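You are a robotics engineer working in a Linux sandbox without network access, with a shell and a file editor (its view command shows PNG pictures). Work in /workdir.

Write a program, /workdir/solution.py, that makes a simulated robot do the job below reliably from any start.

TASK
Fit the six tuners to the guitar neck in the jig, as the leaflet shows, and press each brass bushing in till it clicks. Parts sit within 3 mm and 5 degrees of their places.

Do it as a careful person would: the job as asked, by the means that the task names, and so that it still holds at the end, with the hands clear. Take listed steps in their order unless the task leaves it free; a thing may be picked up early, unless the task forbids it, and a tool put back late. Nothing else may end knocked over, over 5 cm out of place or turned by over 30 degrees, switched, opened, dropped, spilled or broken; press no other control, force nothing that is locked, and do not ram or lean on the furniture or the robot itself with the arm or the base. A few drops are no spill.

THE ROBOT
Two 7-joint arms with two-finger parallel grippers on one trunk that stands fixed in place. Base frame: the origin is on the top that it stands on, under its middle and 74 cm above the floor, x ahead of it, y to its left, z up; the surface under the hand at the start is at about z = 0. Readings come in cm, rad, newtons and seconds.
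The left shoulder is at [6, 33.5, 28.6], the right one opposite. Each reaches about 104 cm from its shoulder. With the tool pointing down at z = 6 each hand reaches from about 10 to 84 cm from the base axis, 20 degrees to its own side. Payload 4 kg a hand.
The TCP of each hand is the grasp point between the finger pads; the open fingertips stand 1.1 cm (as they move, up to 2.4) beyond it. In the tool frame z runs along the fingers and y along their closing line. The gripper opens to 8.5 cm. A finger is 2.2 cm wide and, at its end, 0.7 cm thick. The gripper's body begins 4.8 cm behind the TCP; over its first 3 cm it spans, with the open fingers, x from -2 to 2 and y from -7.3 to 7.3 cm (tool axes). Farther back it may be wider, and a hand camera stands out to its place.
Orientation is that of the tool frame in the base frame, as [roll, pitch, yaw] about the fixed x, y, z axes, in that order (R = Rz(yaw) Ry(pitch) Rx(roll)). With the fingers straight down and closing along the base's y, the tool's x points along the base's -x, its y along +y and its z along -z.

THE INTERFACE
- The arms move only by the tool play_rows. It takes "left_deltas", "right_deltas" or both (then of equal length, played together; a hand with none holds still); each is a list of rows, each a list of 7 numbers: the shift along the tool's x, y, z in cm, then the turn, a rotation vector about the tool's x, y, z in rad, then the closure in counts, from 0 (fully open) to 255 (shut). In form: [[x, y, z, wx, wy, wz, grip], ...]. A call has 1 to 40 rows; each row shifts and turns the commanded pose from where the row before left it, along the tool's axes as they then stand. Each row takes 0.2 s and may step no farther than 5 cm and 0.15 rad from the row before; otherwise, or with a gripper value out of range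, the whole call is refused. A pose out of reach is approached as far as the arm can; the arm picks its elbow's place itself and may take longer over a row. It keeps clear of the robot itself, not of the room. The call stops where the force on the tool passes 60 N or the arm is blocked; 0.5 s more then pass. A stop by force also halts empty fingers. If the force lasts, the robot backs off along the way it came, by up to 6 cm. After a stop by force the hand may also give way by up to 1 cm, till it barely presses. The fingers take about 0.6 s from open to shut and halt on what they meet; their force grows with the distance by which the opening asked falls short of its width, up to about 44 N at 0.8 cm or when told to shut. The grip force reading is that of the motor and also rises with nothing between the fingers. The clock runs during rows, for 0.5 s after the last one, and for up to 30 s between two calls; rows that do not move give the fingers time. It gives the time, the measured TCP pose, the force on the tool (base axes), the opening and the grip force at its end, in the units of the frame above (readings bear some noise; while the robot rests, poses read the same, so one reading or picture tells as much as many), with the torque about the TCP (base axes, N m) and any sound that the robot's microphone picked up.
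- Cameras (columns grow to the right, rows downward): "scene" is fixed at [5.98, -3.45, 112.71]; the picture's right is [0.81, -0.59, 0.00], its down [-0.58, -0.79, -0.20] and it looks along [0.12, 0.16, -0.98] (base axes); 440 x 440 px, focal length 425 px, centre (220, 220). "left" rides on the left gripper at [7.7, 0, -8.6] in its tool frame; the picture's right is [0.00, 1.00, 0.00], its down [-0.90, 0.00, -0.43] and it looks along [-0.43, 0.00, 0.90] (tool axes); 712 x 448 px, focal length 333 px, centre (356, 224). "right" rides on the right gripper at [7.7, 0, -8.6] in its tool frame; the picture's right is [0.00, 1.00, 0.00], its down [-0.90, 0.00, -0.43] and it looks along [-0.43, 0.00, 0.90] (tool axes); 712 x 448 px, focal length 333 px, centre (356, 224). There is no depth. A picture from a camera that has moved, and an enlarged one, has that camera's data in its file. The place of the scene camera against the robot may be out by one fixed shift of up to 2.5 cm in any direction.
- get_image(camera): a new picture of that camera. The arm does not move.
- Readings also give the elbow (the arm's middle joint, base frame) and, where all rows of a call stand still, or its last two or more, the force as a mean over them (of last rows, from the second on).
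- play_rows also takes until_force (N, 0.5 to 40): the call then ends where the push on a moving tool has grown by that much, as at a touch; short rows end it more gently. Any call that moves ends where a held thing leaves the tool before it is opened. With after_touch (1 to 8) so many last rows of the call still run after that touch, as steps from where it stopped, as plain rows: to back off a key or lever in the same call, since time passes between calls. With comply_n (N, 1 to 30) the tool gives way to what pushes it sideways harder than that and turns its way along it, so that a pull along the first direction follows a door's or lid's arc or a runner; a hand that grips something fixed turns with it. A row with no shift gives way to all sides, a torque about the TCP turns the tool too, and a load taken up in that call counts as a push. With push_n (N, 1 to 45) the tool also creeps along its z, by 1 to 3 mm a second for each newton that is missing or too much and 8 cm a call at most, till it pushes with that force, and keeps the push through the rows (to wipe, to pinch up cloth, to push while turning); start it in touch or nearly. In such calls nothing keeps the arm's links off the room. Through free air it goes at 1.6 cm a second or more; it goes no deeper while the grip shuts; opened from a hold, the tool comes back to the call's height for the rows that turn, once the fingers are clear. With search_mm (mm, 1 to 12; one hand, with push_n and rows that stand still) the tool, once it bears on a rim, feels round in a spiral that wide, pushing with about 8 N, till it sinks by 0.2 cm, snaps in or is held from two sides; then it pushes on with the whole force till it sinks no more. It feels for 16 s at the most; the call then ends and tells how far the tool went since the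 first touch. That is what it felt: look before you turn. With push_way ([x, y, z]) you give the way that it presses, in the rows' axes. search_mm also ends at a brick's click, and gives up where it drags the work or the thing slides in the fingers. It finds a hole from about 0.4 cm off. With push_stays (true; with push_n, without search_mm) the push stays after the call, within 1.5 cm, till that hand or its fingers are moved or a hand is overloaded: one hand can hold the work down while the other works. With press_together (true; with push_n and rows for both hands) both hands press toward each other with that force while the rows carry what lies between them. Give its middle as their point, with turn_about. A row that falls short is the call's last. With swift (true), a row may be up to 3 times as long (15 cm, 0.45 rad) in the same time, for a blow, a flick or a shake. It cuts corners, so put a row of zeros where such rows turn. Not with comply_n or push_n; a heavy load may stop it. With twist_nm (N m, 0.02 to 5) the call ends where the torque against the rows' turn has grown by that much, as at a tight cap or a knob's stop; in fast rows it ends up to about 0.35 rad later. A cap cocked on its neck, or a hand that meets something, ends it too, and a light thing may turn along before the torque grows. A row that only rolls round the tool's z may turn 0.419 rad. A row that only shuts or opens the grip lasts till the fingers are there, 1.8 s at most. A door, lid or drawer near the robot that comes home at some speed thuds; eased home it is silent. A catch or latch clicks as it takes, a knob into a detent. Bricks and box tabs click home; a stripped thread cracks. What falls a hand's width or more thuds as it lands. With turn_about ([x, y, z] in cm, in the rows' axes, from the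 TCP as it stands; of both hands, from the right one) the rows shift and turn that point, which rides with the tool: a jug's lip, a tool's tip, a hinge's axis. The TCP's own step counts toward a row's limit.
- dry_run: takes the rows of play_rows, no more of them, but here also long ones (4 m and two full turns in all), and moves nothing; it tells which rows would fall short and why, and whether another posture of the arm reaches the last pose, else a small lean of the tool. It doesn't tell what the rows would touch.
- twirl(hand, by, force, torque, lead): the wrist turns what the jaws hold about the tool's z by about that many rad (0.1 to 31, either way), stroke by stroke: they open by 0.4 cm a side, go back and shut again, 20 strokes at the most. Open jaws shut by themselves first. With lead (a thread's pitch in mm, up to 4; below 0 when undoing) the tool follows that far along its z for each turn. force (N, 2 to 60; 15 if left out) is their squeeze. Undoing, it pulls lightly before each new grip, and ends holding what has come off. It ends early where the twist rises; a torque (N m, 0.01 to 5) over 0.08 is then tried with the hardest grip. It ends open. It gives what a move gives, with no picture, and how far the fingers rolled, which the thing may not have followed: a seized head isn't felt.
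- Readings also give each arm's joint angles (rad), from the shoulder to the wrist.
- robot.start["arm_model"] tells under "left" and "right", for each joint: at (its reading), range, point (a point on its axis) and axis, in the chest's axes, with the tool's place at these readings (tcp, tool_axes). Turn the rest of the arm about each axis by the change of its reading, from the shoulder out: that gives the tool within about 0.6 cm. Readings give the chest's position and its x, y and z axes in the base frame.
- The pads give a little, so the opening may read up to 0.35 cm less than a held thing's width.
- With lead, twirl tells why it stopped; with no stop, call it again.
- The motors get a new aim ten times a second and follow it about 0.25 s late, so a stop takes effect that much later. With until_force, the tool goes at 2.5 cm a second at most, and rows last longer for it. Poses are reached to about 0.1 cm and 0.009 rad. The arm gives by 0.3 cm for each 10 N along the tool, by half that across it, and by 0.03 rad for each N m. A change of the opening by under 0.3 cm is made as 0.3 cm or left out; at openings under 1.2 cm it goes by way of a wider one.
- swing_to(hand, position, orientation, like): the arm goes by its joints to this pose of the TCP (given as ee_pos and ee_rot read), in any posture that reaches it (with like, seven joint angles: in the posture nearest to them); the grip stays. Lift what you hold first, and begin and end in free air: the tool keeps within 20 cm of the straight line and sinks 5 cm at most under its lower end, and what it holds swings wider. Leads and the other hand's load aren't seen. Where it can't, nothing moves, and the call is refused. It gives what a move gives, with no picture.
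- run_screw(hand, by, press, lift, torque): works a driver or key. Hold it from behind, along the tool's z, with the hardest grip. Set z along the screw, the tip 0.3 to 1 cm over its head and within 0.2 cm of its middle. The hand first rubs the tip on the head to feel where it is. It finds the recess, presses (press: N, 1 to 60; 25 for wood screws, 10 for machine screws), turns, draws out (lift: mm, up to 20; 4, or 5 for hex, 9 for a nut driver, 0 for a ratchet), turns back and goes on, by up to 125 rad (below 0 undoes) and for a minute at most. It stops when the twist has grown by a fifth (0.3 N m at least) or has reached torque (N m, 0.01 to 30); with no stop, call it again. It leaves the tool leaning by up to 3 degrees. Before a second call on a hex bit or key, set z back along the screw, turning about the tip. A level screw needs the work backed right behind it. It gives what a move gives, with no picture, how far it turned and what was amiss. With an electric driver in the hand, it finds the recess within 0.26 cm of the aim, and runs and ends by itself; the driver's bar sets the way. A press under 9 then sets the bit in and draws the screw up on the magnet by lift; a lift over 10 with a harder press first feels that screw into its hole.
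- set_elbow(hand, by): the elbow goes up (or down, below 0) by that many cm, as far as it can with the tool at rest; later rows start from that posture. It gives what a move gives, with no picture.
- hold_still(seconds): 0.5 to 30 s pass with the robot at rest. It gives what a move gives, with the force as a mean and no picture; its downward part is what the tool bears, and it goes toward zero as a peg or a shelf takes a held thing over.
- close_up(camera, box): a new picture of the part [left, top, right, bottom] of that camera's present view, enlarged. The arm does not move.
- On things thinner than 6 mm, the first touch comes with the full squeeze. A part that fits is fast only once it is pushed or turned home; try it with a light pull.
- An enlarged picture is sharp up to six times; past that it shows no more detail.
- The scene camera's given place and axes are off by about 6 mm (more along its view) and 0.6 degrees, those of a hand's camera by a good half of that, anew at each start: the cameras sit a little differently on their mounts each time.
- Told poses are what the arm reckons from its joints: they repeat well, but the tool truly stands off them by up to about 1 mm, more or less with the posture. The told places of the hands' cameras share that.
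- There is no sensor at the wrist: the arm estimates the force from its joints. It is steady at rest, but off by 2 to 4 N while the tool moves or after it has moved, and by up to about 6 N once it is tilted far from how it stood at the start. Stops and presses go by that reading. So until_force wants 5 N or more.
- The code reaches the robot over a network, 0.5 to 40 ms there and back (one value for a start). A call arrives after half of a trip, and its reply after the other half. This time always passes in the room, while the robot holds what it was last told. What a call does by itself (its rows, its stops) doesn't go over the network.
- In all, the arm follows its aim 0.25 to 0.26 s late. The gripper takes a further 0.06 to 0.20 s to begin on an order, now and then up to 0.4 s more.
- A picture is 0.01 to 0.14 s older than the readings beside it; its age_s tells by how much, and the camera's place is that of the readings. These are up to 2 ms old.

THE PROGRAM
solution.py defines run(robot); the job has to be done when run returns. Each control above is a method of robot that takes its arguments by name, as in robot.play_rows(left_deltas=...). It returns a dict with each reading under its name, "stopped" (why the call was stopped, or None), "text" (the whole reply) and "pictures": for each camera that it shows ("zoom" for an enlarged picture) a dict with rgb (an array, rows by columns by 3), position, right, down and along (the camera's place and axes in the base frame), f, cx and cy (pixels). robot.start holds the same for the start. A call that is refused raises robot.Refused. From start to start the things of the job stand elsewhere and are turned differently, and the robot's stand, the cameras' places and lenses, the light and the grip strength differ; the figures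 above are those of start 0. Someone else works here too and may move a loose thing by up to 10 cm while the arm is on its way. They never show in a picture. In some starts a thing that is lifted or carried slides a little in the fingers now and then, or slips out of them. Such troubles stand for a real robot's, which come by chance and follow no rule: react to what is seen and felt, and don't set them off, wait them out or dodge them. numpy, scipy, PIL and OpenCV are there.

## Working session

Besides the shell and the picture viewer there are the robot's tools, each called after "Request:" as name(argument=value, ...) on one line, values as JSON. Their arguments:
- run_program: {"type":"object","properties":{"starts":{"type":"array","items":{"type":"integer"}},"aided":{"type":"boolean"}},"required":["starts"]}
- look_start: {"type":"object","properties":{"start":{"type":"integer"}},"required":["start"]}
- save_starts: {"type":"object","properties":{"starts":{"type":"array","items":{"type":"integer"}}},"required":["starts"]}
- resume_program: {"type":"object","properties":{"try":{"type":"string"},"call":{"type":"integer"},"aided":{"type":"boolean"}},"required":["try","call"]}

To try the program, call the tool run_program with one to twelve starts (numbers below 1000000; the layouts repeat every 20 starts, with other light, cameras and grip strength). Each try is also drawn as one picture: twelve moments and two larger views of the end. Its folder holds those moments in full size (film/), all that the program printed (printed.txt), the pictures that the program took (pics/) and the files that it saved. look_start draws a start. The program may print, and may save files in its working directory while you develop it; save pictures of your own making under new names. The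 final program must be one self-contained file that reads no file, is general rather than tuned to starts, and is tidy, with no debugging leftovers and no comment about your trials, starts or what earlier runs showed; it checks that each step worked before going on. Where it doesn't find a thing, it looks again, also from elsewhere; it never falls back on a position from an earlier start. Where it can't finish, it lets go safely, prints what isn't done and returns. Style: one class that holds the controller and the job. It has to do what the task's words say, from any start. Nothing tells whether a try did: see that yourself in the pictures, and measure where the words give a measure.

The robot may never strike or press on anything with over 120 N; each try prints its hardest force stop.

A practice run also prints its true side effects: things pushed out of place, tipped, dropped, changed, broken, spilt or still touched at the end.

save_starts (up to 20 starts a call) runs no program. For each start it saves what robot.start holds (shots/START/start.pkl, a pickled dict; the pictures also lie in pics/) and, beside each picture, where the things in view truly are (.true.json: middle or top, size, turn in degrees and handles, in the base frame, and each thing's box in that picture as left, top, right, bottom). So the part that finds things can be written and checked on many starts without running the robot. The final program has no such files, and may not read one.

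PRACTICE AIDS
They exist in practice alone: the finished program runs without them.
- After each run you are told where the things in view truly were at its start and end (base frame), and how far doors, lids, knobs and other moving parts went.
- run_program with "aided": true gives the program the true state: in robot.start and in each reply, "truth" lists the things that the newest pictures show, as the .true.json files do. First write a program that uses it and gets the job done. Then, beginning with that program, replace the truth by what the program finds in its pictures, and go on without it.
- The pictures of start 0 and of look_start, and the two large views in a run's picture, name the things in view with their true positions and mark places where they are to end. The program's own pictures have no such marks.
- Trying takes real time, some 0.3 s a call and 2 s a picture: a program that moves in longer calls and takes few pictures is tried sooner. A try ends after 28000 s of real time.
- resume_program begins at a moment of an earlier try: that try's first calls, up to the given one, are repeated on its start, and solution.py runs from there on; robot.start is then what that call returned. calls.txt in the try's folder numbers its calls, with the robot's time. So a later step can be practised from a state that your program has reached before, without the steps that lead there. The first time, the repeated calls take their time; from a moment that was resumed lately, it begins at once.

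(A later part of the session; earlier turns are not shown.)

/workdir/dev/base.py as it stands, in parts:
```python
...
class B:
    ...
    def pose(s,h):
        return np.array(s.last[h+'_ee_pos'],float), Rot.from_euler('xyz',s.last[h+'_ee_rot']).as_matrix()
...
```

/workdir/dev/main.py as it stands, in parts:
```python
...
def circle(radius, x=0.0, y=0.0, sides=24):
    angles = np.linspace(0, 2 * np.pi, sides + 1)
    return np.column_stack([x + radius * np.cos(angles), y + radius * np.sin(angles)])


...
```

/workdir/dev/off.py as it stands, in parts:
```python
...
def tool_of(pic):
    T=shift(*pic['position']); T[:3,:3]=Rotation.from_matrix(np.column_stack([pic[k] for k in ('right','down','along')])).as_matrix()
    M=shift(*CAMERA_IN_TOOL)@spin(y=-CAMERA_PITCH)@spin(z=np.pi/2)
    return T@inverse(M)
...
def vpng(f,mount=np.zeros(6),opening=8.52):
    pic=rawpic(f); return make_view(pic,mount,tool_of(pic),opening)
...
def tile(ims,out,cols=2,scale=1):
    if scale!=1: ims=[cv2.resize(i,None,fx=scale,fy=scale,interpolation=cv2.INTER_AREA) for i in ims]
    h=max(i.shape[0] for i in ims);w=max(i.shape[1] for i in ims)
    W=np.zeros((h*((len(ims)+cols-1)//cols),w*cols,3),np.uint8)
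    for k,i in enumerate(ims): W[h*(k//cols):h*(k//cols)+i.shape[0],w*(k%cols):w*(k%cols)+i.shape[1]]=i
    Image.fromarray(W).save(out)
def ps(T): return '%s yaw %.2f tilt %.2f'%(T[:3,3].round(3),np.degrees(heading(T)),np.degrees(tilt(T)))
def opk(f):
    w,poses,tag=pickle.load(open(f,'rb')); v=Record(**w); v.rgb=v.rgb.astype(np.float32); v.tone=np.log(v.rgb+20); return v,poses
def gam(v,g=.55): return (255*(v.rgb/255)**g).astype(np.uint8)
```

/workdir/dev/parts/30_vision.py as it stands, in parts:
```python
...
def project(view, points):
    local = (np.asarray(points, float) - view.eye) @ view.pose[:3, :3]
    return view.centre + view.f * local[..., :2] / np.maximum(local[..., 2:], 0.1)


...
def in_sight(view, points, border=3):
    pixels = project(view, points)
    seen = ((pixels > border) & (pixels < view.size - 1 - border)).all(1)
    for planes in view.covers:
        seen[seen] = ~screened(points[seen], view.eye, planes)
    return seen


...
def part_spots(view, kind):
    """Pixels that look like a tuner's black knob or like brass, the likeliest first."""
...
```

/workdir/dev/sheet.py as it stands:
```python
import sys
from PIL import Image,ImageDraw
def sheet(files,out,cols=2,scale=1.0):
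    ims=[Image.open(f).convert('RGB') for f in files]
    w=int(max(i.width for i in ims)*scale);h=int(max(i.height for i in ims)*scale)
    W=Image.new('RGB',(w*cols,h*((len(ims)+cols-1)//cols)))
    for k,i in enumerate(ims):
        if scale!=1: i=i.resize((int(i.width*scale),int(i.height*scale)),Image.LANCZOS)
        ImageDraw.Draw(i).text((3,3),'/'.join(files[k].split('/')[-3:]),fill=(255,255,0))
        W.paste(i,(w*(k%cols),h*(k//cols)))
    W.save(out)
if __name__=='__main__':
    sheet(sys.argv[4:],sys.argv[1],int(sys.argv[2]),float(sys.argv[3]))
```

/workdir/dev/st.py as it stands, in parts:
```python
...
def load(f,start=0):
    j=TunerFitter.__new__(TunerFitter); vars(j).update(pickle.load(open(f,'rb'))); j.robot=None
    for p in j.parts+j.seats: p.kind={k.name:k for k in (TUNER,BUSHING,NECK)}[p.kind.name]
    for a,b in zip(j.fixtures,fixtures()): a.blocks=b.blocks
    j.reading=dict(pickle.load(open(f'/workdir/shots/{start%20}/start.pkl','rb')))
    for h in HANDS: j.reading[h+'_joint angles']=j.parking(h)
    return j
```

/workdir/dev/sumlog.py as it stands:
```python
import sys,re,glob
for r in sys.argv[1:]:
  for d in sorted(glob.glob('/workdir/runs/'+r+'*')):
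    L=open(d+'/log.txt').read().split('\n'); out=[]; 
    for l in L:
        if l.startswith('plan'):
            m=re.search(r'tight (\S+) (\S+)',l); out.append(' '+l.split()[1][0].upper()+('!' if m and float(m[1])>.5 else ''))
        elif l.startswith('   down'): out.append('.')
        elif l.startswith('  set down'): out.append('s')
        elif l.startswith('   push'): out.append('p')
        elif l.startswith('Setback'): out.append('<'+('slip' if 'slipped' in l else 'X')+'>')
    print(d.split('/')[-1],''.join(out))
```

Request:
run_program(starts=[1,3,4,6,7,8])

```text
start 1: the program ran to its end; ended at 862 s after 470 calls; force stops 0; side effects: none; picture: runs/032_start1/film.png
truly, at the start (base frame, cm): fretted guitar neck middle [55.4, -12.7, 1.4], turned -45.0 degrees; tuner middle [10.9, 18.9, 1.9], turned -26.0 degrees; tuner middle [18.0, -17.1, 1.9], turned 71.0 degrees; tuner middle [23.3, 6.5, 1.9], turned 145.0 degrees; tuner middle [16.8, 10.7, 1.9], turned 9.0 degrees; tuner middle [26.4, 15.4, 1.9], turned -164.0 degrees; tuner middle [25.1, 24.2, 1.9], turned -162.0 degrees; brass bushing middle [42.8, 9.2, 0.6], turned -118.0 degrees; brass bushing middle [47.4, -14.3, 0.6], turned 108.0 degrees; brass bushing middle [24.4, -18.0, 0.6], turned 64.0 degrees; brass bushing middle [32.5, -30.4, 0.6], turned -78.0 degrees; brass bushing middle [36.6, -39.0, 0.6], turned 171.0 degrees; brass bushing middle [50.0, -39.0, 0.6], turned 38.0 degrees; leaflet middle [65.5, 6.0, 13.3], turned -45.0 degrees; nut blanks carton middle [37.6, 33.4, 4.2], turned -48.0 degrees
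truly, at the end (base frame, cm): fretted guitar neck middle [46.4, -22.2, 4.5], turned -45.0 degrees; tuner middle [28.7, 0.4, 3.9], turned 134.0 degrees; tuner middle [29.3, -10.3, 3.9], turned -45.0 degrees; tuner middle [26.6, -7.3, 3.9], turned -45.0 degrees; tuner middle [34.6, -4.9, 3.9], turned 135.0 degrees; tuner middle [23.9, -4.4, 3.9], turned -44.0 degrees; tuner middle [31.7, -2.3, 3.9], turned 134.0 degrees; brass bushing middle [24.9, -3.2, 4.4], turned -131.0 degrees; brass bushing middle [27.6, -6.2, 4.4], turned 57.0 degrees; brass bushing middle [30.3, -9.2, 4.4], turned 79.0 degrees; brass bushing middle [33.5, -6.0, 4.4], turned -116.0 degrees; brass bushing middle [30.5, -3.3, 4.4], turned -137.0 degrees; brass bushing middle [27.6, -0.6, 4.4], turned 38.0 degrees; fret wire carton middle [24.9, 46.1, 4.2], turned -43.0 degrees
The job is done.

start 3: the program ran to its end; ended at 2507 s after 1181 calls; force stops 0; side effects: none; picture: runs/032_start3/film.png
truly, at the start (base frame, cm): fretted guitar neck middle [52.7, -10.2, 1.4], turned -45.0 degrees; tuner middle [21.2, 18.6, 1.9], turned 8.0 degrees; tuner middle [20.5, -24.1, 1.9], turned -105.0 degrees; tuner middle [15.9, 23.5, 1.9], turned 147.0 degrees; tuner middle [-1.7, 15.0, 1.9], turned 69.0 degrees; tuner middle [18.2, 10.4, 1.9], turned 97.0 degrees; tuner middle [6.2, -10.3, 1.9], turned 47.0 degrees; brass bushing middle [60.8, -8.3, 0.6], turned -169.0 degrees; brass bushing middle [44.8, -41.4, 0.6], turned 85.0 degrees; leaflet middle [62.0, 9.2, 13.3], turned -43.0 degrees
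truly, at the end (base frame, cm): fretted guitar neck middle [42.9, -18.7, 4.5], turned -45.0 degrees; tuner middle [20.4, -0.8, 3.9], turned -45.0 degrees; tuner middle [31.1, -1.4, 3.9], turned 134.0 degrees; tuner middle [28.1, 1.3, 3.9], turned 134.0 degrees; tuner middle [25.2, 4.0, 3.9], turned 135.0 degrees; tuner middle [25.7, -6.8, 3.9], turned -46.0 degrees; tuner middle [23.0, -3.8, 3.9], turned -45.0 degrees; brass bushing middle [26.8, -5.7, 4.4], turned 20.0 degrees; brass bushing middle [24.0, 2.9, 4.4], turned -113.0 degrees; brass bushing middle [24.1, -2.7, 4.4], turned -100.0 degrees; brass bushing middle [27.0, 0.2, 4.4], turned 79.0 degrees; brass bushing middle [21.4, 0.3, 4.4], turned -68.0 degrees; brass bushing middle [30.0, -2.5, 4.4], turned -38.0 degrees; fret wire carton middle [21.4, 49.6, 4.2], turned -43.0 degrees
Setback: the grip on the bushing failed.
Setback: the bushing is not where it was.
REFUSED left [[ 0.962  0.951 -0.021  0.871  0.358  1.33   1.496]
 [ 0.967  1.278 -0.233  0.696 -0.473  0.509  0.956]] it found no way there; nothing moved
The job is done.

start 4: the program ran to its end; ended at 1674 s after 857 calls; force stops 0; side effects: none; picture: runs/032_start4/film.png
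truly, at the start (base frame, cm): fretted guitar neck middle [45.2, -3.1, 1.4], turned -90.0 degrees; tuner middle [35.5, 55.4, 1.9], turned 123.0 degrees; tuner middle [40.7, 45.9, 1.9], turned -75.0 degrees; tuner middle [13.7, 2.8, 1.9], turned 6.0 degrees; tuner middle [52.4, 17.2, 1.9], turned 160.0 degrees; tuner middle [44.9, 37.7, 1.9], turned 19.0 degrees; tuner middle [58.3, 27.5, 1.9], turned -67.0 degrees; brass bushing middle [26.6, 12.8, 0.6], turned 91.0 degrees; brass bushing middle [30.1, 35.4, 0.6], turned -30.0 degrees; strap pins carton middle [65.2, -43.0, 21.0], turned -98.0 degrees; leaflet middle [65.6, 3.0, 13.3], turned -90.0 degrees; dots carton middle [65.2, -36.0, 4.2], turned -90.0 degrees; nut blanks carton middle [65.2, 42.0, 4.2], turned -93.0 degrees
truly, at the end (base frame, cm): fretted guitar neck middle [32.3, -3.5, 4.5], turned -90.0 degrees; tuner middle [35.7, 25.0, 3.9], turned 90.0 degrees; tuner middle [36.1, 17.0, 3.9], turned 90.0 degrees; tuner middle [28.5, 17.0, 3.9], turned -90.0 degrees; tuner middle [28.7, 21.0, 3.9], turned -90.0 degrees; tuner middle [28.8, 25.0, 3.9], turned -89.0 degrees; tuner middle [35.8, 21.0, 3.9], turned 89.0 degrees; brass bushing middle [30.2, 21.1, 4.4], turned -113.0 degrees; brass bushing middle [30.0, 17.1, 4.4], turned 65.0 degrees; brass bushing middle [25.0, -6.8, 0.6], turned -150.0 degrees; brass bushing middle [30.4, 25.1, 4.4], turned -16.0 degrees; brass bushing middle [34.5, 17.1, 4.4], turned -80.0 degrees; brass bushing middle [34.3, 21.1, 4.4], turned 99.0 degrees
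Setback: the tuner slipped out of the fingers.
Setback: the tuner slipped out of the fingers.
Setback: there is no way to take the tuner.
Setback: there is no way to take the tuner.
Setback: the bushing does not go into its seat.
Setback: the bushing lies otherwise than was thought.
Setback: the bushing is not where it was.
Setback: the bushing lies otherwise than was thought.
Setback: the bushing lies otherwise than was thought.
Setback: the bushing is not where it was.
Setback: the bushing is not where it was.
Setback: the bushing lies otherwise than was thought.
Setback: the bushing is not where it was.
Setback: the bushing lies otherwise than was thought.
Setback: the bushing lies otherwise than was thought.
Setback: the bushing is not where it was.
Setback: the bushing is not where it was.
Setback: the bushing lies otherwise than was thought.
Setback: the bushing lies otherwise than was thought.
Setback: the bushing is not where it was.
Setback: the bushing is not where it was.
Setback: the bushing lies otherwise than was thought.
Not done: bushing (far row, place 3)

start 6: the program ran to its end; ended at 1091 s after 609 calls; force stops 0; side effects: none; picture: runs/032_start6/film.png
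truly, at the start (base frame, cm): fretted guitar neck middle [58.3, -12.3, 1.4], turned -47.0 degrees; tuner middle [14.9, 21.1, 1.9], turned -141.0 degrees; tuner middle [3.5, -9.1, 1.9], turned 154.0 degrees; tuner middle [13.6, -15.7, 1.9], turned -82.0 degrees; tuner middle [23.0, 11.5, 1.9], turned -105.0 degrees; tuner middle [27.8, 20.0, 1.9], turned -48.0 degrees; tuner middle [11.0, -8.1, 1.9], turned -121.0 degrees; brass bushing middle [48.6, -13.4, 0.6], turned -125.0 degrees; brass bushing middle [27.5, -23.7, 0.6], turned -19.0 degrees; brass bushing middle [43.5, -35.4, 1.4], turned 23.0 degrees; brass bushing middle [31.6, -29.9, 0.6], turned -124.0 degrees; leaflet middle [62.2, 8.7, 13.3], turned -48.0 degrees
truly, at the end (base frame, cm): fretted guitar neck middle [46.6, -22.2, 4.5], turned -45.0 degrees; tuner middle [28.8, 0.4, 3.9], turned 135.0 degrees; tuner middle [31.7, -2.2, 3.9], turned 135.0 degrees; tuner middle [29.3, -10.3, 3.9], turned -45.0 degrees; tuner middle [23.9, -4.3, 3.9], turned -45.0 degrees; tuner middle [34.7, -4.9, 3.9], turned 135.0 degrees; tuner middle [26.6, -7.3, 3.9], turned -45.0 degrees; brass bushing middle [33.6, -6.0, 4.4], turned -145.0 degrees; brass bushing middle [27.7, -6.2, 4.4], turned 81.0 degrees; brass bushing middle [30.4, -9.2, 4.4], turned -8.0 degrees; brass bushing middle [30.6, -3.3, 4.4], turned 76.0 degrees; brass bushing middle [27.7, -0.6, 4.4], turned 65.0 degrees; brass bushing middle [25.1, -3.2, 4.4], turned -100.0 degrees; fret wire carton middle [24.9, 46.1, 4.2], turned -43.0 degrees
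Setback: the grip on the bushing failed.
Setback: the bushing is not where it was.
Setback: there is no way to take the bushing.
Setback: the bushing slipped out of the fingers.
Setback: the bushing slipped out of the fingers.
Setback: the bushing lies otherwise than was thought.
Setback: the fingers do not get round the bushing.
The job is done.

start 7: the program ran to its end; ended at 763 s after 437 calls; force stops 0; side effects: none; picture: runs/032_start7/film.png
truly, at the start (base frame, cm): fretted guitar neck middle [50.9, -4.1, 1.4], turned -46.0 degrees; tuner middle [22.5, -30.2, 1.9], turned -118.0 degrees; tuner middle [18.6, 19.6, 1.9], turned -104.0 degrees; tuner middle [17.5, 13.1, 1.9], turned 34.0 degrees; tuner middle [6.0, 6.9, 1.9], turned -48.0 degrees; tuner middle [14.6, 7.8, 1.9], turned 32.0 degrees; tuner middle [13.6, -4.8, 1.9], turned -127.0 degrees; brass bushing middle [15.9, -25.5, 0.6], turned -129.0 degrees; brass bushing middle [36.0, -38.2, 0.6], turned -111.0 degrees; brass bushing middle [36.7, -43.2, 0.6], turned -86.0 degrees; brass bushing middle [26.2, -26.9, 0.6], turned -176.0 degrees; brass bushing middle [45.9, -10.3, 0.6], turned 26.0 degrees; leaflet middle [66.9, 3.3, 13.3], turned -45.0 degrees; nut blanks carton middle [37.6, 33.4, 4.2], turned -48.0 degrees
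truly, at the end (base frame, cm): fretted guitar neck middle [46.6, -22.2, 4.5], turned -45.0 degrees; tuner middle [34.7, -4.9, 3.9], turned 135.0 degrees; tuner middle [31.7, -2.2, 3.9], turned 135.0 degrees; tuner middle [24.0, -4.4, 3.9], turned -46.0 degrees; tuner middle [28.7, 0.5, 3.9], turned 135.0 degrees; tuner middle [26.6, -7.3, 3.9], turned -46.0 degrees; tuner middle [29.3, -10.3, 3.9], turned -45.0 degrees; brass bushing middle [25.1, -3.3, 4.4], turned -131.0 degrees; brass bushing middle [30.4, -9.2, 4.4], turned -120.0 degrees; brass bushing middle [33.6, -6.0, 4.4], turned -115.0 degrees; brass bushing middle [30.6, -3.3, 4.4], turned -56.0 degrees; brass bushing middle [27.7, -6.2, 4.4], turned 168.0 degrees; brass bushing middle [27.7, -0.6, 4.4], turned 104.0 degrees; copper wire spool middle [-12.6, 79.3, 22.0], turned -45.0 degrees; fret wire carton middle [24.9, 46.1, 4.2], turned -43.0 degrees
Setback: the bushing lies otherwise than was thought.
The job is done.

start 8: the program ran to its end; ended at 736 s after 439 calls; force stops 0; side effects: none; picture: runs/032_start8/film.png
truly, at the start (base frame, cm): fretted guitar neck middle [54.0, -10.1, 1.4], turned -45.0 degrees; tuner middle [7.2, -12.0, 1.9], turned 142.0 degrees; tuner middle [16.7, 6.2, 1.9], turned -70.0 degrees; tuner middle [42.6, 15.8, 1.9], turned 92.0 degrees; tuner middle [24.7, 23.0, 1.9], turned -91.0 degrees; tuner middle [23.7, 12.4, 1.9], turned -115.0 degrees; tuner middle [32.8, 0.3, 1.9], turned -147.0 degrees; brass bushing middle [30.2, -31.5, 0.6], turned 101.0 degrees; brass bushing middle [27.3, -28.7, 0.6], turned 177.0 degrees; brass bushing middle [13.7, -5.3, 0.6], turned -178.0 degrees; brass bushing middle [23.2, -24.3, 0.6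], turned 9.0 degrees; brass bushing middle [33.2, -45.4, 0.6], turned -101.0 degrees; brass bushing middle [24.3, -34.8, 0.6], turned -19.0 degrees; leaflet middle [68.3, 1.7, 13.3], turned -46.0 degrees; nut blanks carton middle [37.6, 33.4, 4.2], turned -48.0 degrees
truly, at the end (base frame, cm): fretted guitar neck middle [46.5, -22.1, 4.5], turned -45.0 degrees; tuner middle [28.7, 0.5, 3.9], turned 135.0 degrees; tuner middle [26.6, -7.3, 3.9], turned -44.0 degrees; tuner middle [34.6, -4.9, 3.9], turned 135.0 degrees; tuner middle [31.6, -2.2, 3.9], turned 135.0 degrees; tuner middle [23.9, -4.4, 3.9], turned -44.0 degrees; tuner middle [29.2, -10.3, 3.9], turned -46.0 degrees; brass bushing middle [33.5, -6.0, 4.4], turned 113.0 degrees; brass bushing middle [25.0, -3.2, 4.4], turned -174.0 degrees; brass bushing middle [27.6, -6.2, 4.4], turned 139.0 degrees; brass bushing middle [30.3, -9.2, 4.4], turned 24.0 degrees; brass bushing middle [27.6, -0.6, 4.4], turned 13.0 degrees; brass bushing middle [30.5, -3.3, 4.4], turned -37.0 degrees; fret wire carton middle [24.9, 46.1, 4.2], turned -43.0 degrees
The job is done.
```

```bash
cd /workdir; python3 dev/sumlog.py 032; grep -n -A70 "the bushing does not go into" runs/032_start4/log.txt | cut -c1-170 | head -90; grep -n -B42 "the bushing does not go into" runs/032_start4/log.txt | cut -c1-170
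```

```text
032_start1  T. T. T.. T. T. T. N. B.p B.p B.p B.p B.p B.p
032_start3  T. T. T.. T. T. T. N. B.p B..p B.....p B<X> B<X> B..p Bs B.p B.p
032_start4  T<slip> T.... T.. T. T!<slip> Ts T. T.<X><X> T. N. B...p B.p B.p B........................<X>s B<X> B.p B!<X> B<X> B!<X> Bs B.p B<X> B!<X> B<X> B!<X> B<X> B!<X> B<X> B!<X> B<X> B!<X> B<X> B!<X> B<X>
032_start6  T. T. T. T. T. T... N. B.p B.p B.p B.p B<X> B<X><X> B.p B<slip> Bs B<slip> B<X> B<X> Bs B.p
032_start7  T.. T. T. T. T. T. N. B.p B..p B.p B.p B.p B<X> B.p
032_start8  T. T. T. T.. T. T. N. B.p B.p B.p B.p B.p B.p
330:Setback: the bushing does not go into its seat.
331-     at 1149.0
332-  set down [21.23  8.25  0.48] y-0.1 t0.2
333-  state t1158 t 1158.6
334-plan bushing [21.23  8.25  0.48] y-0.1 t0.2 right 0.21 [ 0.   -0.    2.83] y105.0 t0.0 tight 0.0 6.0 t 1159
335-  157 examine [20.1   6.98  1.25] y119.9 t67.0 0.78
336-Setback: the bushing lies otherwise than was thought.
337-     at 1163.8
338-  state t1165 t 1165.8
339-plan bushing [14.73  9.05 -0.  ] y-0.0 t0.0 right 0.18 [ 0.   -0.    2.83] y120.0 t0.0 tight 0.0 6.0 t 1166
340-  158 examine [14.81  9.07  0.  ] y-0.0 t0.0 0.79
341-  159 near [14.81  9.06 -0.  ] y-0.0 t0.0 0.81
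342-  grip 1.41 [ 0.   -0.01 -0.  ] y-0.0 t0.1
343-   held [ 0.03  0.03 -0.  ] y0.0 t0.2 0.86 0.87
344-  160 seat [32.18 21.1   3.07] y90.1 t0.1 | [34.43 17.08 10.74] y0.0 t0.2 0.64
345-   held [ 0.    0.03 -0.  ] y0.0 t0.2 0.82 0.84
346-  161 seat [32.23 21.1   3.11] y89.9 t0.2 | [34.42 17.18  6.9 ] y0.0 t0.4 0.58
347-   down (0, 0, 0) False [-0.02 -0.04  0.9 ] y-179.9 t0.1
348-  162 seat [32.2  21.13  3.07] y90.1 t0.1 0.58
349-  163 confirm [34.49 17.13  3.76] y-179.6 t0.9 0.63
350-   lies [-0.07  0.   -0.  ] y0.4 t0.9 0.63
351-   touch [-0.02 -0.07 -0.17] y0.0 t0.1 0.95
352-   >> play_rows ['heard: snap']
353-   push 28 [-0.09 -0.08 -0.05] y-0.1 t0.2 [-4.7, -7.1, 27.5] 1 0.65
354-  state t1198 t 1198.0
355-plan bushing [24.93 -6.73  1.1 ] y0.0 t179.9 right 10.38 [ 0.85  0.   -1.92] y180.0 t150.0 tight 0.99 9.0 t 1198
356-  164 examine [32.83 -6.85  6.25] y174.7 t67.0 0.36
357-Setback: the bushing is not where it was.
358-     at 1222.5
359-  state t1224 t 1224.8
360-  165 examine [24.98 -6.83 -0.  ] y-0.0 t0.0 0.93
361-  state t1233 t 1233.2
362-plan bushing [24.98 -6.83 -0.  ] y-0.0 t0.0 right 0.63 [0.35 0.   2.83] y-180.0 t0.0 tight 0.0 6.0 t 1233
363-  166 examine [25.02 -6.82  1.1 ] y-0.0 t180.0 0.81
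364-Setback: the bushing lies otherwise than was thought.
365-     at 1249.1
366-  state t1251 t 1251.0
367-plan bushing [25.02 -6.82  1.1 ] y-172.6 t180.0 right 11.11 [-0.63 -0.   -2.05] y0.0 t150.0 tight 1.04 9.0 t 1251
368-  167 examine [32.15 -5.53  6.55] y1.6 t90.0 0.53
369-Setback: the bushing lies otherwise than was thought.
370-     at 1272.2
371-  state t1274 t 1274.6
372-plan bushing [20.1   6.98  1.25] y-26.0 t67.0 right 2.84 [-1.15 -0.66  2.7 ] y29.9 t36.0 tight 0.0 6.0 t 1275
373-  168 examine [20.06  7.    1.25] y-26.2 t66.9 0.86
374-  169 near [20.06  7.01  1.25] y-26.1 t66.8 0.82
375-  grip 1.41 [ 0.02  0.02 -0.  ] y-0.1 t0.2
376-  set down [ 8.16 14.09  0.02] y-165.1 t0.3
377-  170 examine [ 8.18 14.08 -0.  ] y0.0 t0.0 0.9
378-  state t1312 t 1312.0
379-plan bushing [ 8.18 14.08 -0.  ] y0.0 t0.0 right 0.28 [0.   0.   2.83] y-165.0 t0.0 tight 0.0 6.0 t 1312
380-  171 examine [ 8.15 14.04  0.  ] y0.0 t0.0 0.87
381-  172 near [ 8.15 14.05  0.  ] y0.0 t0.0 0.86
382-  grip 1.48 [ 0.01 -0.02 -0.  ] y0.2 t0.1
383-   held [-0.04  0.08  0.  ] y-0.0 t0.1 0.74 0.76
384-  173 seat [32.19 21.11  3.08] y89.8 t0.2 | [34.21 21.1  10.75] y-15.0 t0.2 0.7
385-   held [-0.01 -0.04 -0.01] y-0.0 t0.2 0.8 0.82
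386-  174 seat [32.22 21.09  3.09] y89.7 t0.1 | [34.18 21.13  6.95] y-15.0 t0.1 0.8
387-   down (0, 0, 0) False [-0.05 -0.06  0.94] y165.4 t0.1
388-  175 seat [32.23 21.1   3.09] y89.7 t0.1 0.75
389-  176 confirm [34.28 21.04  3.77] y-180.0 t1.7 0.58
390-   lies [-0.03  0.04 -0.01] y0.3 t1.7 0.58
391-   touch [ 0.06 -0.06 -0.15] y0.0 t0.1 0.87
392-   >> play_rows ['heard: snap']
393-   push 28 [ 0.09  0.02 -0.03] y0.1 t0.1 [-3.7, -11.6, 28.6] 1 0.61
394-  state t1347 t 1347.4
395-plan bushing [32.15 -5.53  6.55] y-178.4 t90.0 right 6.48 [ 0.18 -1.82  2.2 ] y-84.3 t54.0 tight 0.0 6.0 t 1347
396-  177 examine [32.08  4.89  1.09] y-0.3 t154.8 0.4
397-Setback: the bushing is not where it was.
398-     at 1353.8
399-  state t1356 t 1356.1
400-  178 examine [24.96 -6.83  1.1 ] y0.0 t179.9 0.83
288-   down (0, 0, 0) False [0.   0.02 0.99] y14.6 t0.1
289-  150 seat [32.24 20.97  3.08] y90.0 t0.2 0.75
290-  151 confirm [30.36 25.03  3.8 ] y-0.0 t1.2 0.77
291-   lies [-0.06  0.05 -0.  ] y0.0 t1.2 0.77
292-   touch [ 0.03 -0.02 -0.12] y-0.1 t0.1 0.95
293-   >> play_rows ['heard: snap']
294-   push 28 [-0.09 -0.03 -0.  ] y0.0 t0.3 [-3.1, -9.8, 27.0] 1 0.65
295-  state t1037 t 1037.5
296-plan bushing [21.13  8.16  0.8 ] y0.0 t0.0 right 0.21 [ 0.   -0.    2.83] y105.0 t0.0 tight 0.0 6.0 t 1038
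297-  152 examine [21.19  8.18  0.8 ] y0.0 t0.0 0.91
298-  153 near [21.19  8.18  0.8 ] y0.0 t0.0 0.9
299-  grip 1.44 [ 0.08  0.03 -0.03] y-0.2 t0.2
300-   held [0.07 0.39 0.13] y0.1 t9.2 0.34 0.43
301-  154 seat [32.15 21.08  3.08] y90.2 t0.1 | [34.33 17.47 10.88] y14.5 t9.6 0.68
302-   held [0.   0.05 0.  ] y0.0 t0.1 0.5 0.42
303-  155 seat [32.3  21.04  3.1 ] y89.6 t0.1 | [34.39 17.11  6.92] y14.7 t0.1 0.68
304-   down (0, 0, 0) True [-0.09 -0.11  1.59] y-164.9 t0.3
305-   down (0, 0, 0) True [-0.02  0.01  1.89] y-164.9 t0.3
306-   down (1, 0, 0) True [-0.   -0.13  1.9 ] y-164.8 t0.3
307-   down (-1, 0, 0) True [0.03 0.1  1.88] y-164.8 t0.3
308-   down (0, 1, 0) True [0.12 0.06 1.89] y-164.8 t0.5
309-   down (0, -1, 0) True [-0.13  0.    1.87] y-164.8 t0.2
310-   held [-0.08 -0.    0.  ] y0.0 t0.0 0.47 0.41
311-  156 seat [32.31 21.05  3.11] y89.5 t0.1 | [34.48 17.18  6.65] y14.8 t0.1 0.64
312-   down (0, 0, 0) True [-0.11 -0.    1.59] y-164.5 t0.3
313-   down (0, 0, 0) True [-0.02 -0.    1.86] y-164.5 t0.3
314-   down (1, 0, 0) True [-0.05 -0.06  1.85] y-164.5 t0.5
315-   down (-1, 0, 0) True [-0.16  0.04  1.88] y-164.5 t0.3
316-   down (0, 1, 0) True [0.36 0.12 1.86] y-164.5 t0.3
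317-   down (0, -1, 0) True [ 0.01 -0.02  1.87] y-164.5 t0.3
318-   down (0, 0, 1) True [0.06 0.02 1.88] y-164.5 t0.3
319-   down (0, 0, -1) True [0.02 0.06 1.86] y-164.5 t0.5
320-   down (2, 0, 0) True [ 0.01 -0.15  1.87] y-164.5 t0.4
321-   down (-2, 0, 0) True [-0.1   0.19  1.87] y-164.4 t0.5
322-   down (1, 1, 0) True [ 0.07 -0.08  1.88] y-164.3 t0.1
323-   down (1, -1, 0) True [-0.12 -0.12  1.89] y-164.4 t0.4
324-   down (-1, 1, 0) True [0.05 0.16 1.89] y-164.4 t0.2
325-   down (-1, -1, 0) True [-0.19  0.06  1.88] y-164.2 t0.4
326-   down (0, 2, 0) True [0.12 0.02 1.88] y-164.2 t0.4
327-   down (0, -2, 0) True [-0.16  0.01  1.9 ] y-164.3 t0.5
328-   down (3, 0, 0) True [ 0.02 -0.25  1.87] y-164.3 t0.2
329-   down (-3, 0, 0) True [-0.12  0.29  1.87] y-164.3 t0.2
330:Setback: the bushing does not go into its seat.
```

```bash
cd /workdir/runs/032_start4; python3 ../../dev/sheet.py /tmp/a.png 3 0.65 o152.jpg o153.jpg o154.jpg o155.jpg o156.jpg o157.jpg o164.jpg o165.jpg o166.jpg o167.jpg o177.jpg o178.jpg
```

```text
(no output)
```

View /tmp/a.png

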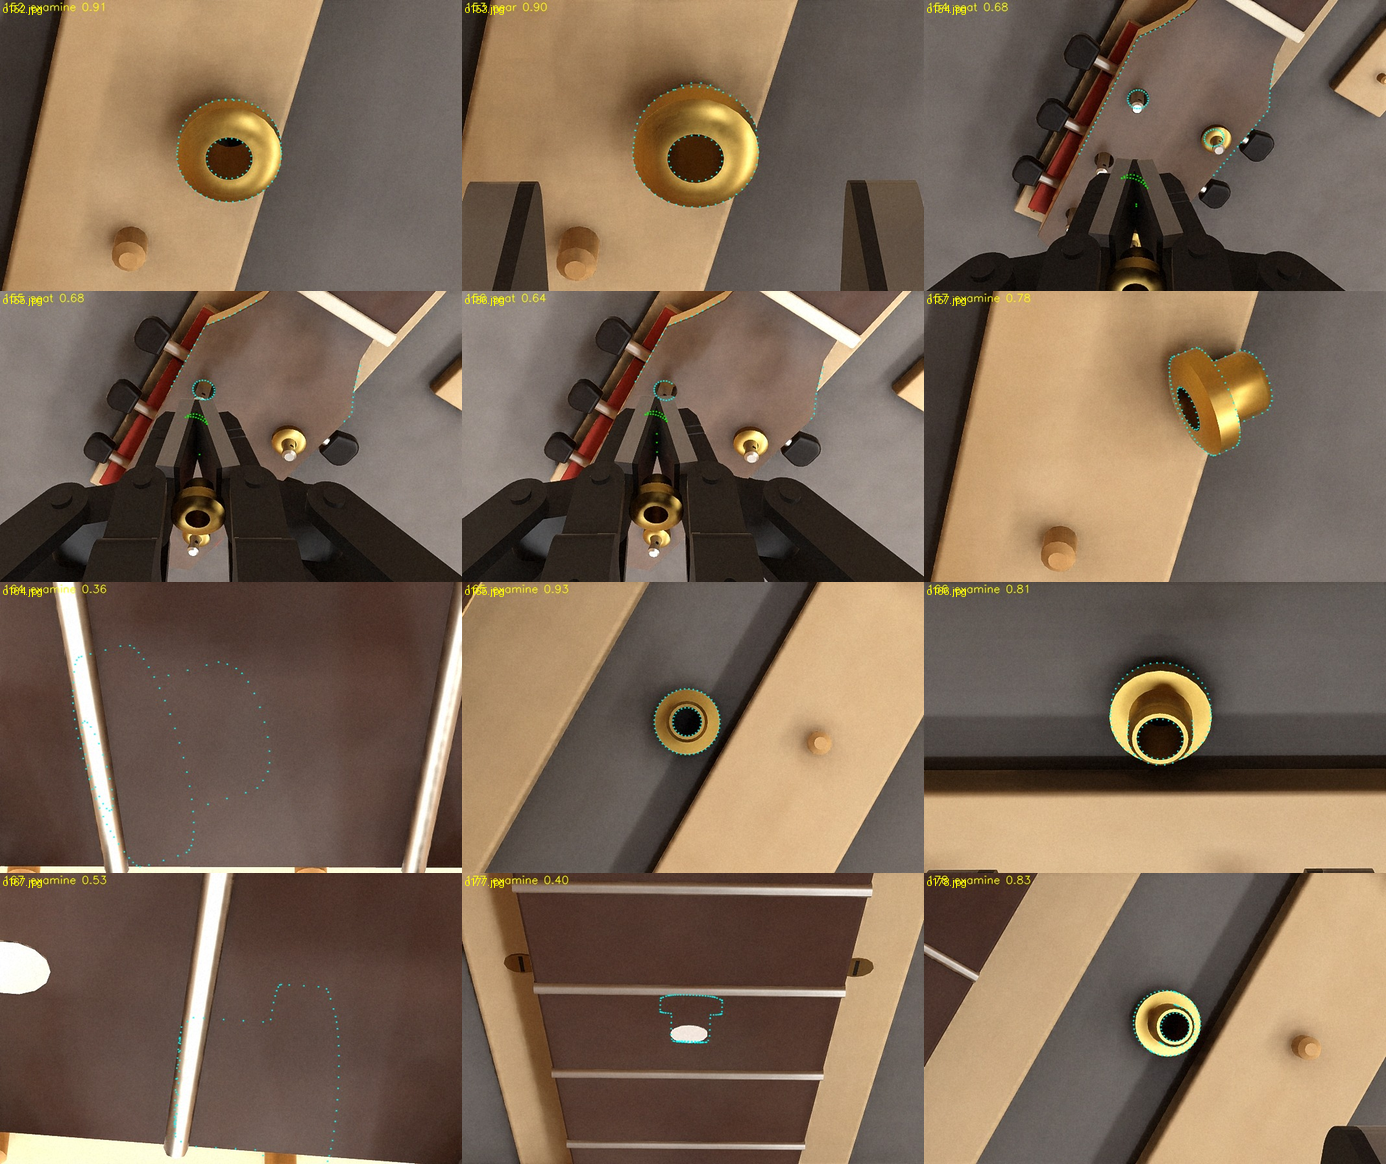

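```bash
cd /workdir; grep -E "^plan|Setback|  state|  grip|set down|REFUSED" runs/032_start3/log.txt | cut -c1-150 | grep -v state | sed -n 1,60p; echo; grep -B6 -A3 "Setback" runs/032_start6/log.txt | grep -v -E "state|^     at" | cut -c1-150
```

```text
plan tuner [16.43 10.08  0.  ] y-173.2 t0.1 left 0.96 [-0.3   0.08  4.37] y-15.0 t12.0 tight 0.0 6.0 t 125
  grip 0.56 [-0.01 -0.03 -0.01] y-0.0 t0.0
plan tuner [ 5.   -9.06  0.01] y136.6 t0.2 left 0.6 [-0.   0.   4.4] y-15.0 t0.0 tight 0.0 6.0 t 167
  grip 0.56 [0.02 0.   0.03] y0.0 t0.2
plan tuner [20.71 20.1  -0.  ] y98.2 t0.1 left 0.97 [-0.4  -0.23  4.33] y30.0 t18.0 tight 0.0 6.0 t 200
  grip 0.6 [-0.    0.04 -0.05] y0.0 t0.0
plan tuner [ 21.89 -24.34   0.  ] y-15.4 t0.1 left 1.05 [-0.   0.   4.4] y0.0 t0.0 tight 0.0 6.0 t 232
  grip 0.6 [ 0.03 -0.01  0.06] y0.0 t0.2
plan tuner [15.09 22.23 -0.  ] y-122.8 t0.1 right 0.91 [-0.11  0.11  4.39] y-45.0 t6.0 tight 0.0 6.0 t 273
  grip 0.56 [-0.04 -0.   -0.03] y-0.2 t0.1
plan tuner [-3.55 15.44 -0.  ] y158.8 t0.1 right 1.08 [-0.15 -0.04  4.39] y15.0 t6.0 tight 0.0 6.0 t 2002
  grip 0.56 [ 0.03  0.02 -0.02] y-0.1 t0.2
plan neck [35.19  7.12 -0.  ] y134.7 t0.0 right 0.15 [-27.     0.     2.92] y0.0 t0.0 t 2053
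  grip 4.76 [-0.8, -1.5, 2.0] [0.33, -0.06, -0.24]
plan bushing [ 23.28 -10.26  -0.  ] y0.0 t0.0 left 0.26 [-0.   -0.    2.83] y45.0 t0.0 tight 0.0 6.0 t 2099
  grip 1.48 [ 0.01 -0.01 -0.05] y-0.1 t0.3
plan bushing [11.07 -0.73 -0.  ] y0.0 t0.0 right 0.95 [0.52 0.3  2.73] y-150.0 t18.0 tight 0.0 6.0 t 2136
  grip 1.48 [-0.03 -0.   -0.02] y-0.0 t0.3
plan bushing [ 27.29 -25.94  -0.  ] y0.0 t0.0 right 0.55 [0.39 0.11 2.79] y-165.0 t12.0 tight 0.0 6.0 t 2205
  grip 1.48 [ 0.01 -0.04 -0.05] y-0.1 t0.2
plan bushing [60.66 -8.43 -0.  ] y0.0 t0.0 right 0.26 [0.   0.   2.83] y-180.0 t0.0 tight 0.0 6.0 t 2262
  grip 0.0 [ 0.04 -0.    0.04] y0.1 t0.2
Setback: the grip on the bushing failed.
plan bushing [60.8 -8.3 -0. ] y-0.0 t0.0 right 0.21 [0.   0.   2.83] y-180.0 t0.0 tight 0.0 6.0 t 2276
Setback: the bushing is not where it was.
plan bushing [ 28.3  -34.84  -0.  ] y0.0 t0.0 right 0.59 [0.41 0.   2.79] y-180.0 t12.0 tight 0.0 6.0 t 2284
  grip 1.48 [ 0.07 -0.04  0.03] y0.0 t0.2
plan bushing [ 54.05 -12.8    0.45] y-56.5 t67.0 left 2.98 [0.   1.33 2.54] y90.0 t48.0 tight 0.0 6.0 t 2330
  grip 1.4 [-0.01  0.03 -0.02] y0.1 t0.3
REFUSED left [[ 0.962  0.951 -0.021  0.871  0.358  1.33   1.496]
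  set down [ 41.34 -50.9    0.12] y0.2 t0.4
plan bushing [ 44.61 -41.36  -0.  ] y0.0 t0.0 right 0.46 [ 0.   -0.    2.83] y135.0 t0.0 tight 0.0 6.0 t 2396
  grip 1.48 [ 0.05 -0.02  0.01] y-0.2 t0.3
plan bushing [ 41.29 -50.86  -0.  ] y-0.0 t0.0 right 0.43 [ 0.   -0.    2.83] y135.0 t0.0 tight 0.0 6.0 t 2458
  grip 1.36 [0.04 0.01 0.04] y-0.2 t0.2

   push 28 [-0.01 -0.05  0.05] y0.1 t0.2 [-4.2, 7.9, 28.8] 1 0.96
plan bushing [ 31.59 -29.99  -0.  ] y-0.0 t0.0 left 0.3 [-0.    0.    2.83] y-30.0 t0.0 tight 0.0 6.0 t 753
  101 examine [ 31.6 -29.9   0. ] y-0.0 t0.0 0.79
  102 near [ 31.6 -29.9   0. ] y-0.0 t0.0 0.39
  grip 0.0 [0.02 0.01 0.01] y-0.1 t0.2
Setback: the grip on the bushing failed.
plan bushing [ 31.6 -29.9   0. ] y-0.0 t0.0 left 0.3 [-0.    0.    2.83] y-30.0 t0.0 tight 0.0 6.0 t 768
  103 examine [ 32.24 -30.44   0.45] y159.0 t67.0 0.03
Setback: the bushing is not where it was.
  104 examine [ 27.24 -24.15   1.1 ] y0.0 t180.0 0.8
Setback: there is no way to take the bushing.
  105 examine [ 43.52 -35.48   0.8 ] y-0.0 t0.0 0.94
--
plan bushing [ 27.24 -24.15   1.1 ] y0.0 t180.0 right 8.19 [ 1.15  0.   -1.75] y180.0 t150.0 tight 0.0 6.0 t 867
  112 examine [ 27.31 -24.11   1.1 ] y0.0 t180.0 0.8
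  113 near [ 27.31 -24.11   1.1 ] y0.0 t180.0 0.8
  grip 0.88 [-0.03  0.01 -0.03] y0.1 t0.0
   >> swing_to ['stopped (right hand): the held thing left the tool; the commanded pose is now the measured one']
Setback: the bushing slipped out of the fingers.
  114 examine [ 36.   -32.1    0.75] y-58.9 t90.0 0.85
--
plan bushing [ 38.24 -52.15   0.75] y180.0 t90.0 right 4.85 [-0.    1.43  2.65] y-90.0 t30.0 tight 0.0 6.0 t 957
  118 examine [ 38.24 -52.03   0.75] y-179.8 t90.0 0.87
  119 near [ 38.24 -52.02   0.75] y-179.7 t90.0 0.85
  grip 1.4 [0.01 0.04 0.07] y0.1 t0.2
   >> swing_to ['heard: thud', 'stopped (right hand): the held thing left the tool; the commanded pose is now the measured one']
Setback: the bushing slipped out of the fingers.
  120 examine [ 27.38 -49.64   0.75] y-20.0 t90.0 0.69
plan bushing [ 27.38 -49.64   0.75] y-20.0 t90.0 right 4.24 [0.   1.83 2.2 ] y90.0 t54.0 tight 0.0 6.0 t 986
  121 examine [ 27.17 -49.94   0.45] y-15.4 t67.0 0.79
Setback: the bushing lies otherwise than was thought.
plan bushing [ 27.17 -49.94   0.45] y-15.8 t67.0 right 2.38 [-0.02  1.13  2.83] y90.9 t30.0 tight 0.0 6.0 t 997
  122 examine [ 27.18 -49.96   0.45] y-15.0 t67.0 0.82
  123 near [ 27.22 -49.74   0.26] y-16.1 t63.4 0.81
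Setback: the fingers do not get round the bushing.
plan bushing [ 27.22 -49.74   0.26] y-16.1 t63.4 right 2.29 [-0.14  1.32  2.7 ] y-84.1 t36.0 tight 0.0 6.0 t 1007
```

```bash
cd /workdir; awk '/t 273$/,/t 2002$/' runs/032_start3/log.txt | cut -c1-120 | grep -v -E "examine" | sort | uniq -c | sort -rn | head -12;  awk '/t 273$/,/t 2002$/' runs/032_start3/log.txt | grep -E "examine|state" | awk '{print $1,$2,$NF}' | tr '\n' ';' | cut -c1-3000; echo; grep -A8 "t 2262$" runs/032_start3/log.txt; grep -n -A3 -B3 "no way to take" runs/032_start4/log.txt | cut -c1-140
```

```text
      6 the left hand cannot get there
      3 the right hand cannot get there
      1 plan tuner [15.09 22.23 -0.  ] y-122.8 t0.1 right 0.91 [-0.11  0.11  4.39] y-45.0 t6.0 tight 0.0 6.0 t 273
      1 plan tuner [-3.55 15.44 -0.  ] y158.8 t0.1 right 1.08 [-0.15 -0.04  4.39] y15.0 t6.0 tight 0.0 6.0 t 2002
      1   state t2002 t 2002.4
      1   state t1789 t 1789.9
      1   state t1298 t 1298.8
      1   state t0807 t 807.5
      1   state t0323 t 323.6
      1   grip 0.56 [-0.04 -0.   -0.03] y-0.2 t0.1
      1   42 confirm [27.04  0.05  1.94] y-134.5 t0.5 0.63
      1   41 seat [25.6  -1.35 -0.04] y135.2 t0.1 0.56
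37 examine 0.73;state t0323 323.6;43 examine 0.27;44 examine 0.22;45 examine 0.19;46 examine 0.38;47 examine 0.19;48 examine 0.19;49 examine 0.2;50 examine 0.2;51 examine 0.18;52 examine 0.19;53 examine 0.24;54 examine 0.29;55 examine 0.15;56 examine 0.19;57 examine 0.31;58 examine 0.3;59 examine 0.44;60 examine 0.39;61 examine 0.36;62 examine 0.24;63 examine 0.21;64 examine 0.31;65 examine 0.29;66 examine 0.28;67 examine 0.38;68 examine 0.32;69 examine 0.24;70 examine 0.3;71 examine 0.18;72 examine 0.22;state t0807 807.5;73 examine 0.26;74 examine 0.25;75 examine 0.19;76 examine 0.14;77 examine 0.4;78 examine 0.2;79 examine 0.19;80 examine 0.19;81 examine 0.2;82 examine 0.17;83 examine 0.17;84 examine 0.37;85 examine 0.24;86 examine 0.29;87 examine 0.47;88 examine 0.16;89 examine 0.2;90 examine 0.3;91 examine 0.3;92 examine 0.45;93 examine 0.36;94 examine 0.36;95 examine 0.25;96 examine 0.27;97 examine 0.31;98 examine 0.33;99 examine 0.29;100 examine 0.39;101 examine 0.3;102 examine 0.15;103 examine 0.27;104 examine 0.28;105 examine 0.28;106 examine 0.16;107 examine 0.2;108 examine 0.22;state t1298 1298.8;109 examine 0.22;110 examine 0.26;111 examine 0.19;112 examine 0.14;113 examine 0.39;114 examine 0.2;115 examine 0.2;116 examine 0.19;117 examine 0.17;118 examine 0.2;119 examine 0.16;120 examine 0.36;121 examine 0.22;122 examine 0.29;123 examine 0.18;124 examine 0.46;125 examine 0.17;126 examine 0.19;127 examine 0.3;128 examine 0.32;129 examine 0.45;130 examine 0.39;131 examine 0.38;132 examine 0.25;133 examine 0.19;134 examine 0.3;135 examine 0.33;136 examine 0.29;137 examine 0.32;138 examine 0.38;139 examine 0.31;140 examine 0.33;141 examine 0.27;142 examine 0.3;143 examine 0.17;144 examine 0.32;145 examine 0.23;state t1789 1789.9;146 examine 0.26;147 examine 0.26;148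 examine 0.2;149 examine 0.14;150 examine 0.38;151 examine 0.2;152 examine 0.2;153 examine 0.19;154 examine 0.16;155 examine 0.2;156 examine 0.18;157 examine 0.22;158 examine 0.32;159 examine 0.28;160 examine 0.16;161 examine 0.19;162 examine 0.17;163 examine 0.31;164 examine 0.31;165 examine 0.32;166 examine 0.44;167 examine 0.4;168 examine 0.35;169 examine 0.25;170 examine 0.7;state t2002 2002.4;

plan bushing [60.66 -8.43 -0.  ] y0.0 t0.0 right 0.26 [0.   0.   2.83] y-180.0 t0.0 tight 0.0 6.0 t 2262
  207 examine [60.8 -8.3 -0. ] y-0.0 t0.0 0.82
  208 near [60.8 -8.3 -0. ] y-0.0 t0.0 0.42
  grip 0.0 [ 0.04 -0.    0.04] y0.1 t0.2
Setback: the grip on the bushing failed.
     at 2274.2
  state t2276 t 2276.0
plan bushing [60.8 -8.3 -0. ] y-0.0 t0.0 right 0.21 [0.   0.   2.83] y-180.0 t0.0 tight 0.0 6.0 t 2276
  209 examine [60.83 -7.99  0.75] y127.1 t90.0 0.06
180-  101 examine [63.49 -7.48  3.07] y-90.8 t78.6 0.35
181-  102 examine [63.38 -7.51  3.7 ] y-92.3 t78.8 0.44
182-  state t0739 t 739.4
183:Setback: there is no way to take the tuner.
184-     at 739.4
185-  state t0739 t 739.4
186-  103 examine [61.22 20.66  1.12] y-135.8 t84.4 0.35
187-  104 examine [60.08 25.43  0.94] y93.2 t90.0 0.44
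188-  state t0769 t 769.5
189:Setback: there is no way to take the tuner.
190-     at 769.5
191-  state t0769 t 769.5
192-  105 examine [63.14 22.78  0.95] y-66.1 t89.8 0.42
```

```bash
cd /workdir; ls runs/032_start3/pics | wc -l; ls runs/032_start3/pics | sed -n '100,112p'; cat > /tmp/a.py <<'E'
from off import *
P=np.array([-1.7,15.0,1.0]); ims=[]
for f in sorted(glob.glob('/workdir/runs/032_start3/pics/*.json')):
    if 'zoom' in f or 'scene' in f: continue
    pic=json.load(open(f))
    if 'position' not in pic: continue
    v=vpng(f); 
    if v.f>400: continue
    if in_sight(v,P[None],5)[0] and (P-v.eye)@v.pose[:3,2]>0:
        x,y=project(v,P).astype(int); im=gam(v).copy(); cv2.circle(im,(int(x),int(y)),30,(255,0,0),1)
        im=np.pad(im,((80,80),(80,80),(0,0)))[y:y+160,x:x+160].copy(); cv2.putText(im,f.split('/')[-1][:-5],(2,12),0,.4,(255,255,0),1); ims.append(im)
        sp=part_spots(v,TUNER); d=np.linalg.norm(sp-(x,y),axis=1).min() if len(sp) else 99
        print(f.split('/')[-1],v.eye.round(0),round(d))
tile(ims[:32],'/tmp/a.png',8,1)
E
dev/pd /tmp/a.py | head -40
```

```text
772
1074_zoom.png
1080_zoom.json
1080_zoom.png
1083_zoom.json
1083_zoom.png
1101_zoom.json
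1101_zoom.png
1110_zoom.json
1110_zoom.png
1113_zoom.json
1113_zoom.png
111_zoom.json
111_zoom.png
002_left.json [24. 22. 52.] 6
300_right.json [-8. -7. 38.] 112
305_right.json [ 4.  6. 38.] 17
311_left.json [18. 20. 38.] 26
313_left.json [30. 31. 38.] 18
344_left.json [ 23. -16.  33.] 22
352_right.json [ 36. -13.  33.] 13
355_right.json [46. -7. 33.] 11
374_right.json [ 52. -26.  33.] 12
392_right.json [22.  1. 33.] 18
399_left.json [ 1. 15. 33.] 30
511_right.json [-8. -7. 38.] 119
516_right.json [ 4.  6. 38.] 17
522_left.json [18. 20. 38.] 26
524_left.json [30. 31. 38.] 13
553_left.json [ 23. -16.  33.] 22
562_right.json [ 36. -13.  33.] 13
566_right.json [46. -7. 33.] 12
585_right.json [ 52. -26.  33.] 12
602_right.json [22.  1. 33.] 17
610_left.json [ 1. 15. 33.] 25
722_right.json [-8. -7. 38.] 113
726_right.json [ 4.  6. 38.] 18
732_left.json [19. 20. 38.] 25
734_left.json [30. 31. 38.] 27
766_left.json [ 23. -16.  33.] 22
773_right.json [ 36. -13.  33.] 13
777_right.json [46. -7. 33.] 11
795_right.json [ 52. -26.  34.] 12
812_right.json [22.  1. 33.] 17
819_left.json [ 1. 15. 33.] 28
931_right.json [-8. -7. 38.] 116
935_right.json [ 4.  6. 38.] 18
941_left.json [18. 20. 38.] 26
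943_left.json [30. 31. 38.] 26
```

View /tmp/a.png

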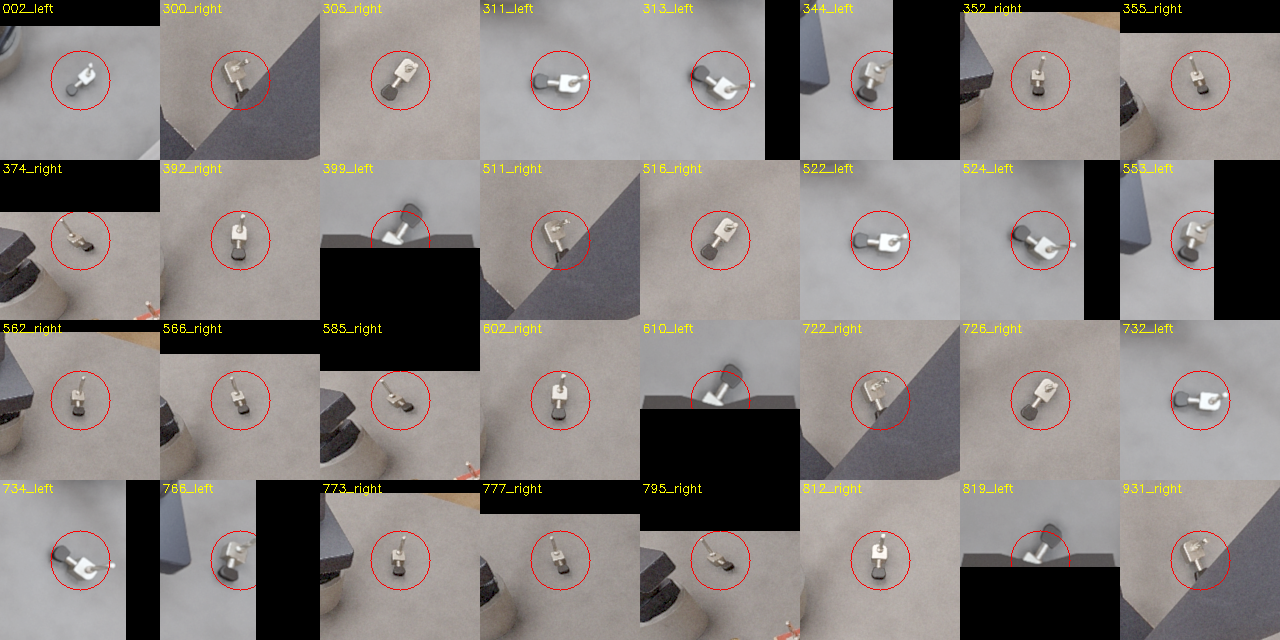

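```bash
cd /workdir; cat > /tmp/a.py <<'E'
from off import *
P=np.array([-0.5,14.5,.5]); ims=[]
for f in sorted(glob.glob('/workdir/runs/032_start3/o*.pk')):
    v,p=opk(f)
    if v.f>500 and np.linalg.norm(project(v,P)-v.size/2)<150: ims.append(np.array(Image.open(f[:-2]+'jpg'))); print(f,v.eye,[ps(q) for q in p])
tile(ims[:9],'/tmp/a.png',3,.6)
E
dev/pd /tmp/a.py | head -40
```

```text
/workdir/runs/032_start3/o096.pk [29.519 31.305 38.687] ['[-3.364 15.465  0.111] yaw 168.25 tilt 6.55']
/workdir/runs/032_start3/o170.pk [29.582 31.292 38.738] ['[-3.552 15.441 -0.003] yaw 158.84 tilt 0.12']
/workdir/runs/032_start3/o171.pk [ 5.822 14.774 18.321] ['[-3.09  15.485  0.001] yaw 158.93 tilt 0.08']
/workdir/runs/032_start3/o172.pk [ 5.962 14.784 14.871] ['[-3.088 15.493 -0.001] yaw 158.96 tilt 0.15']
```

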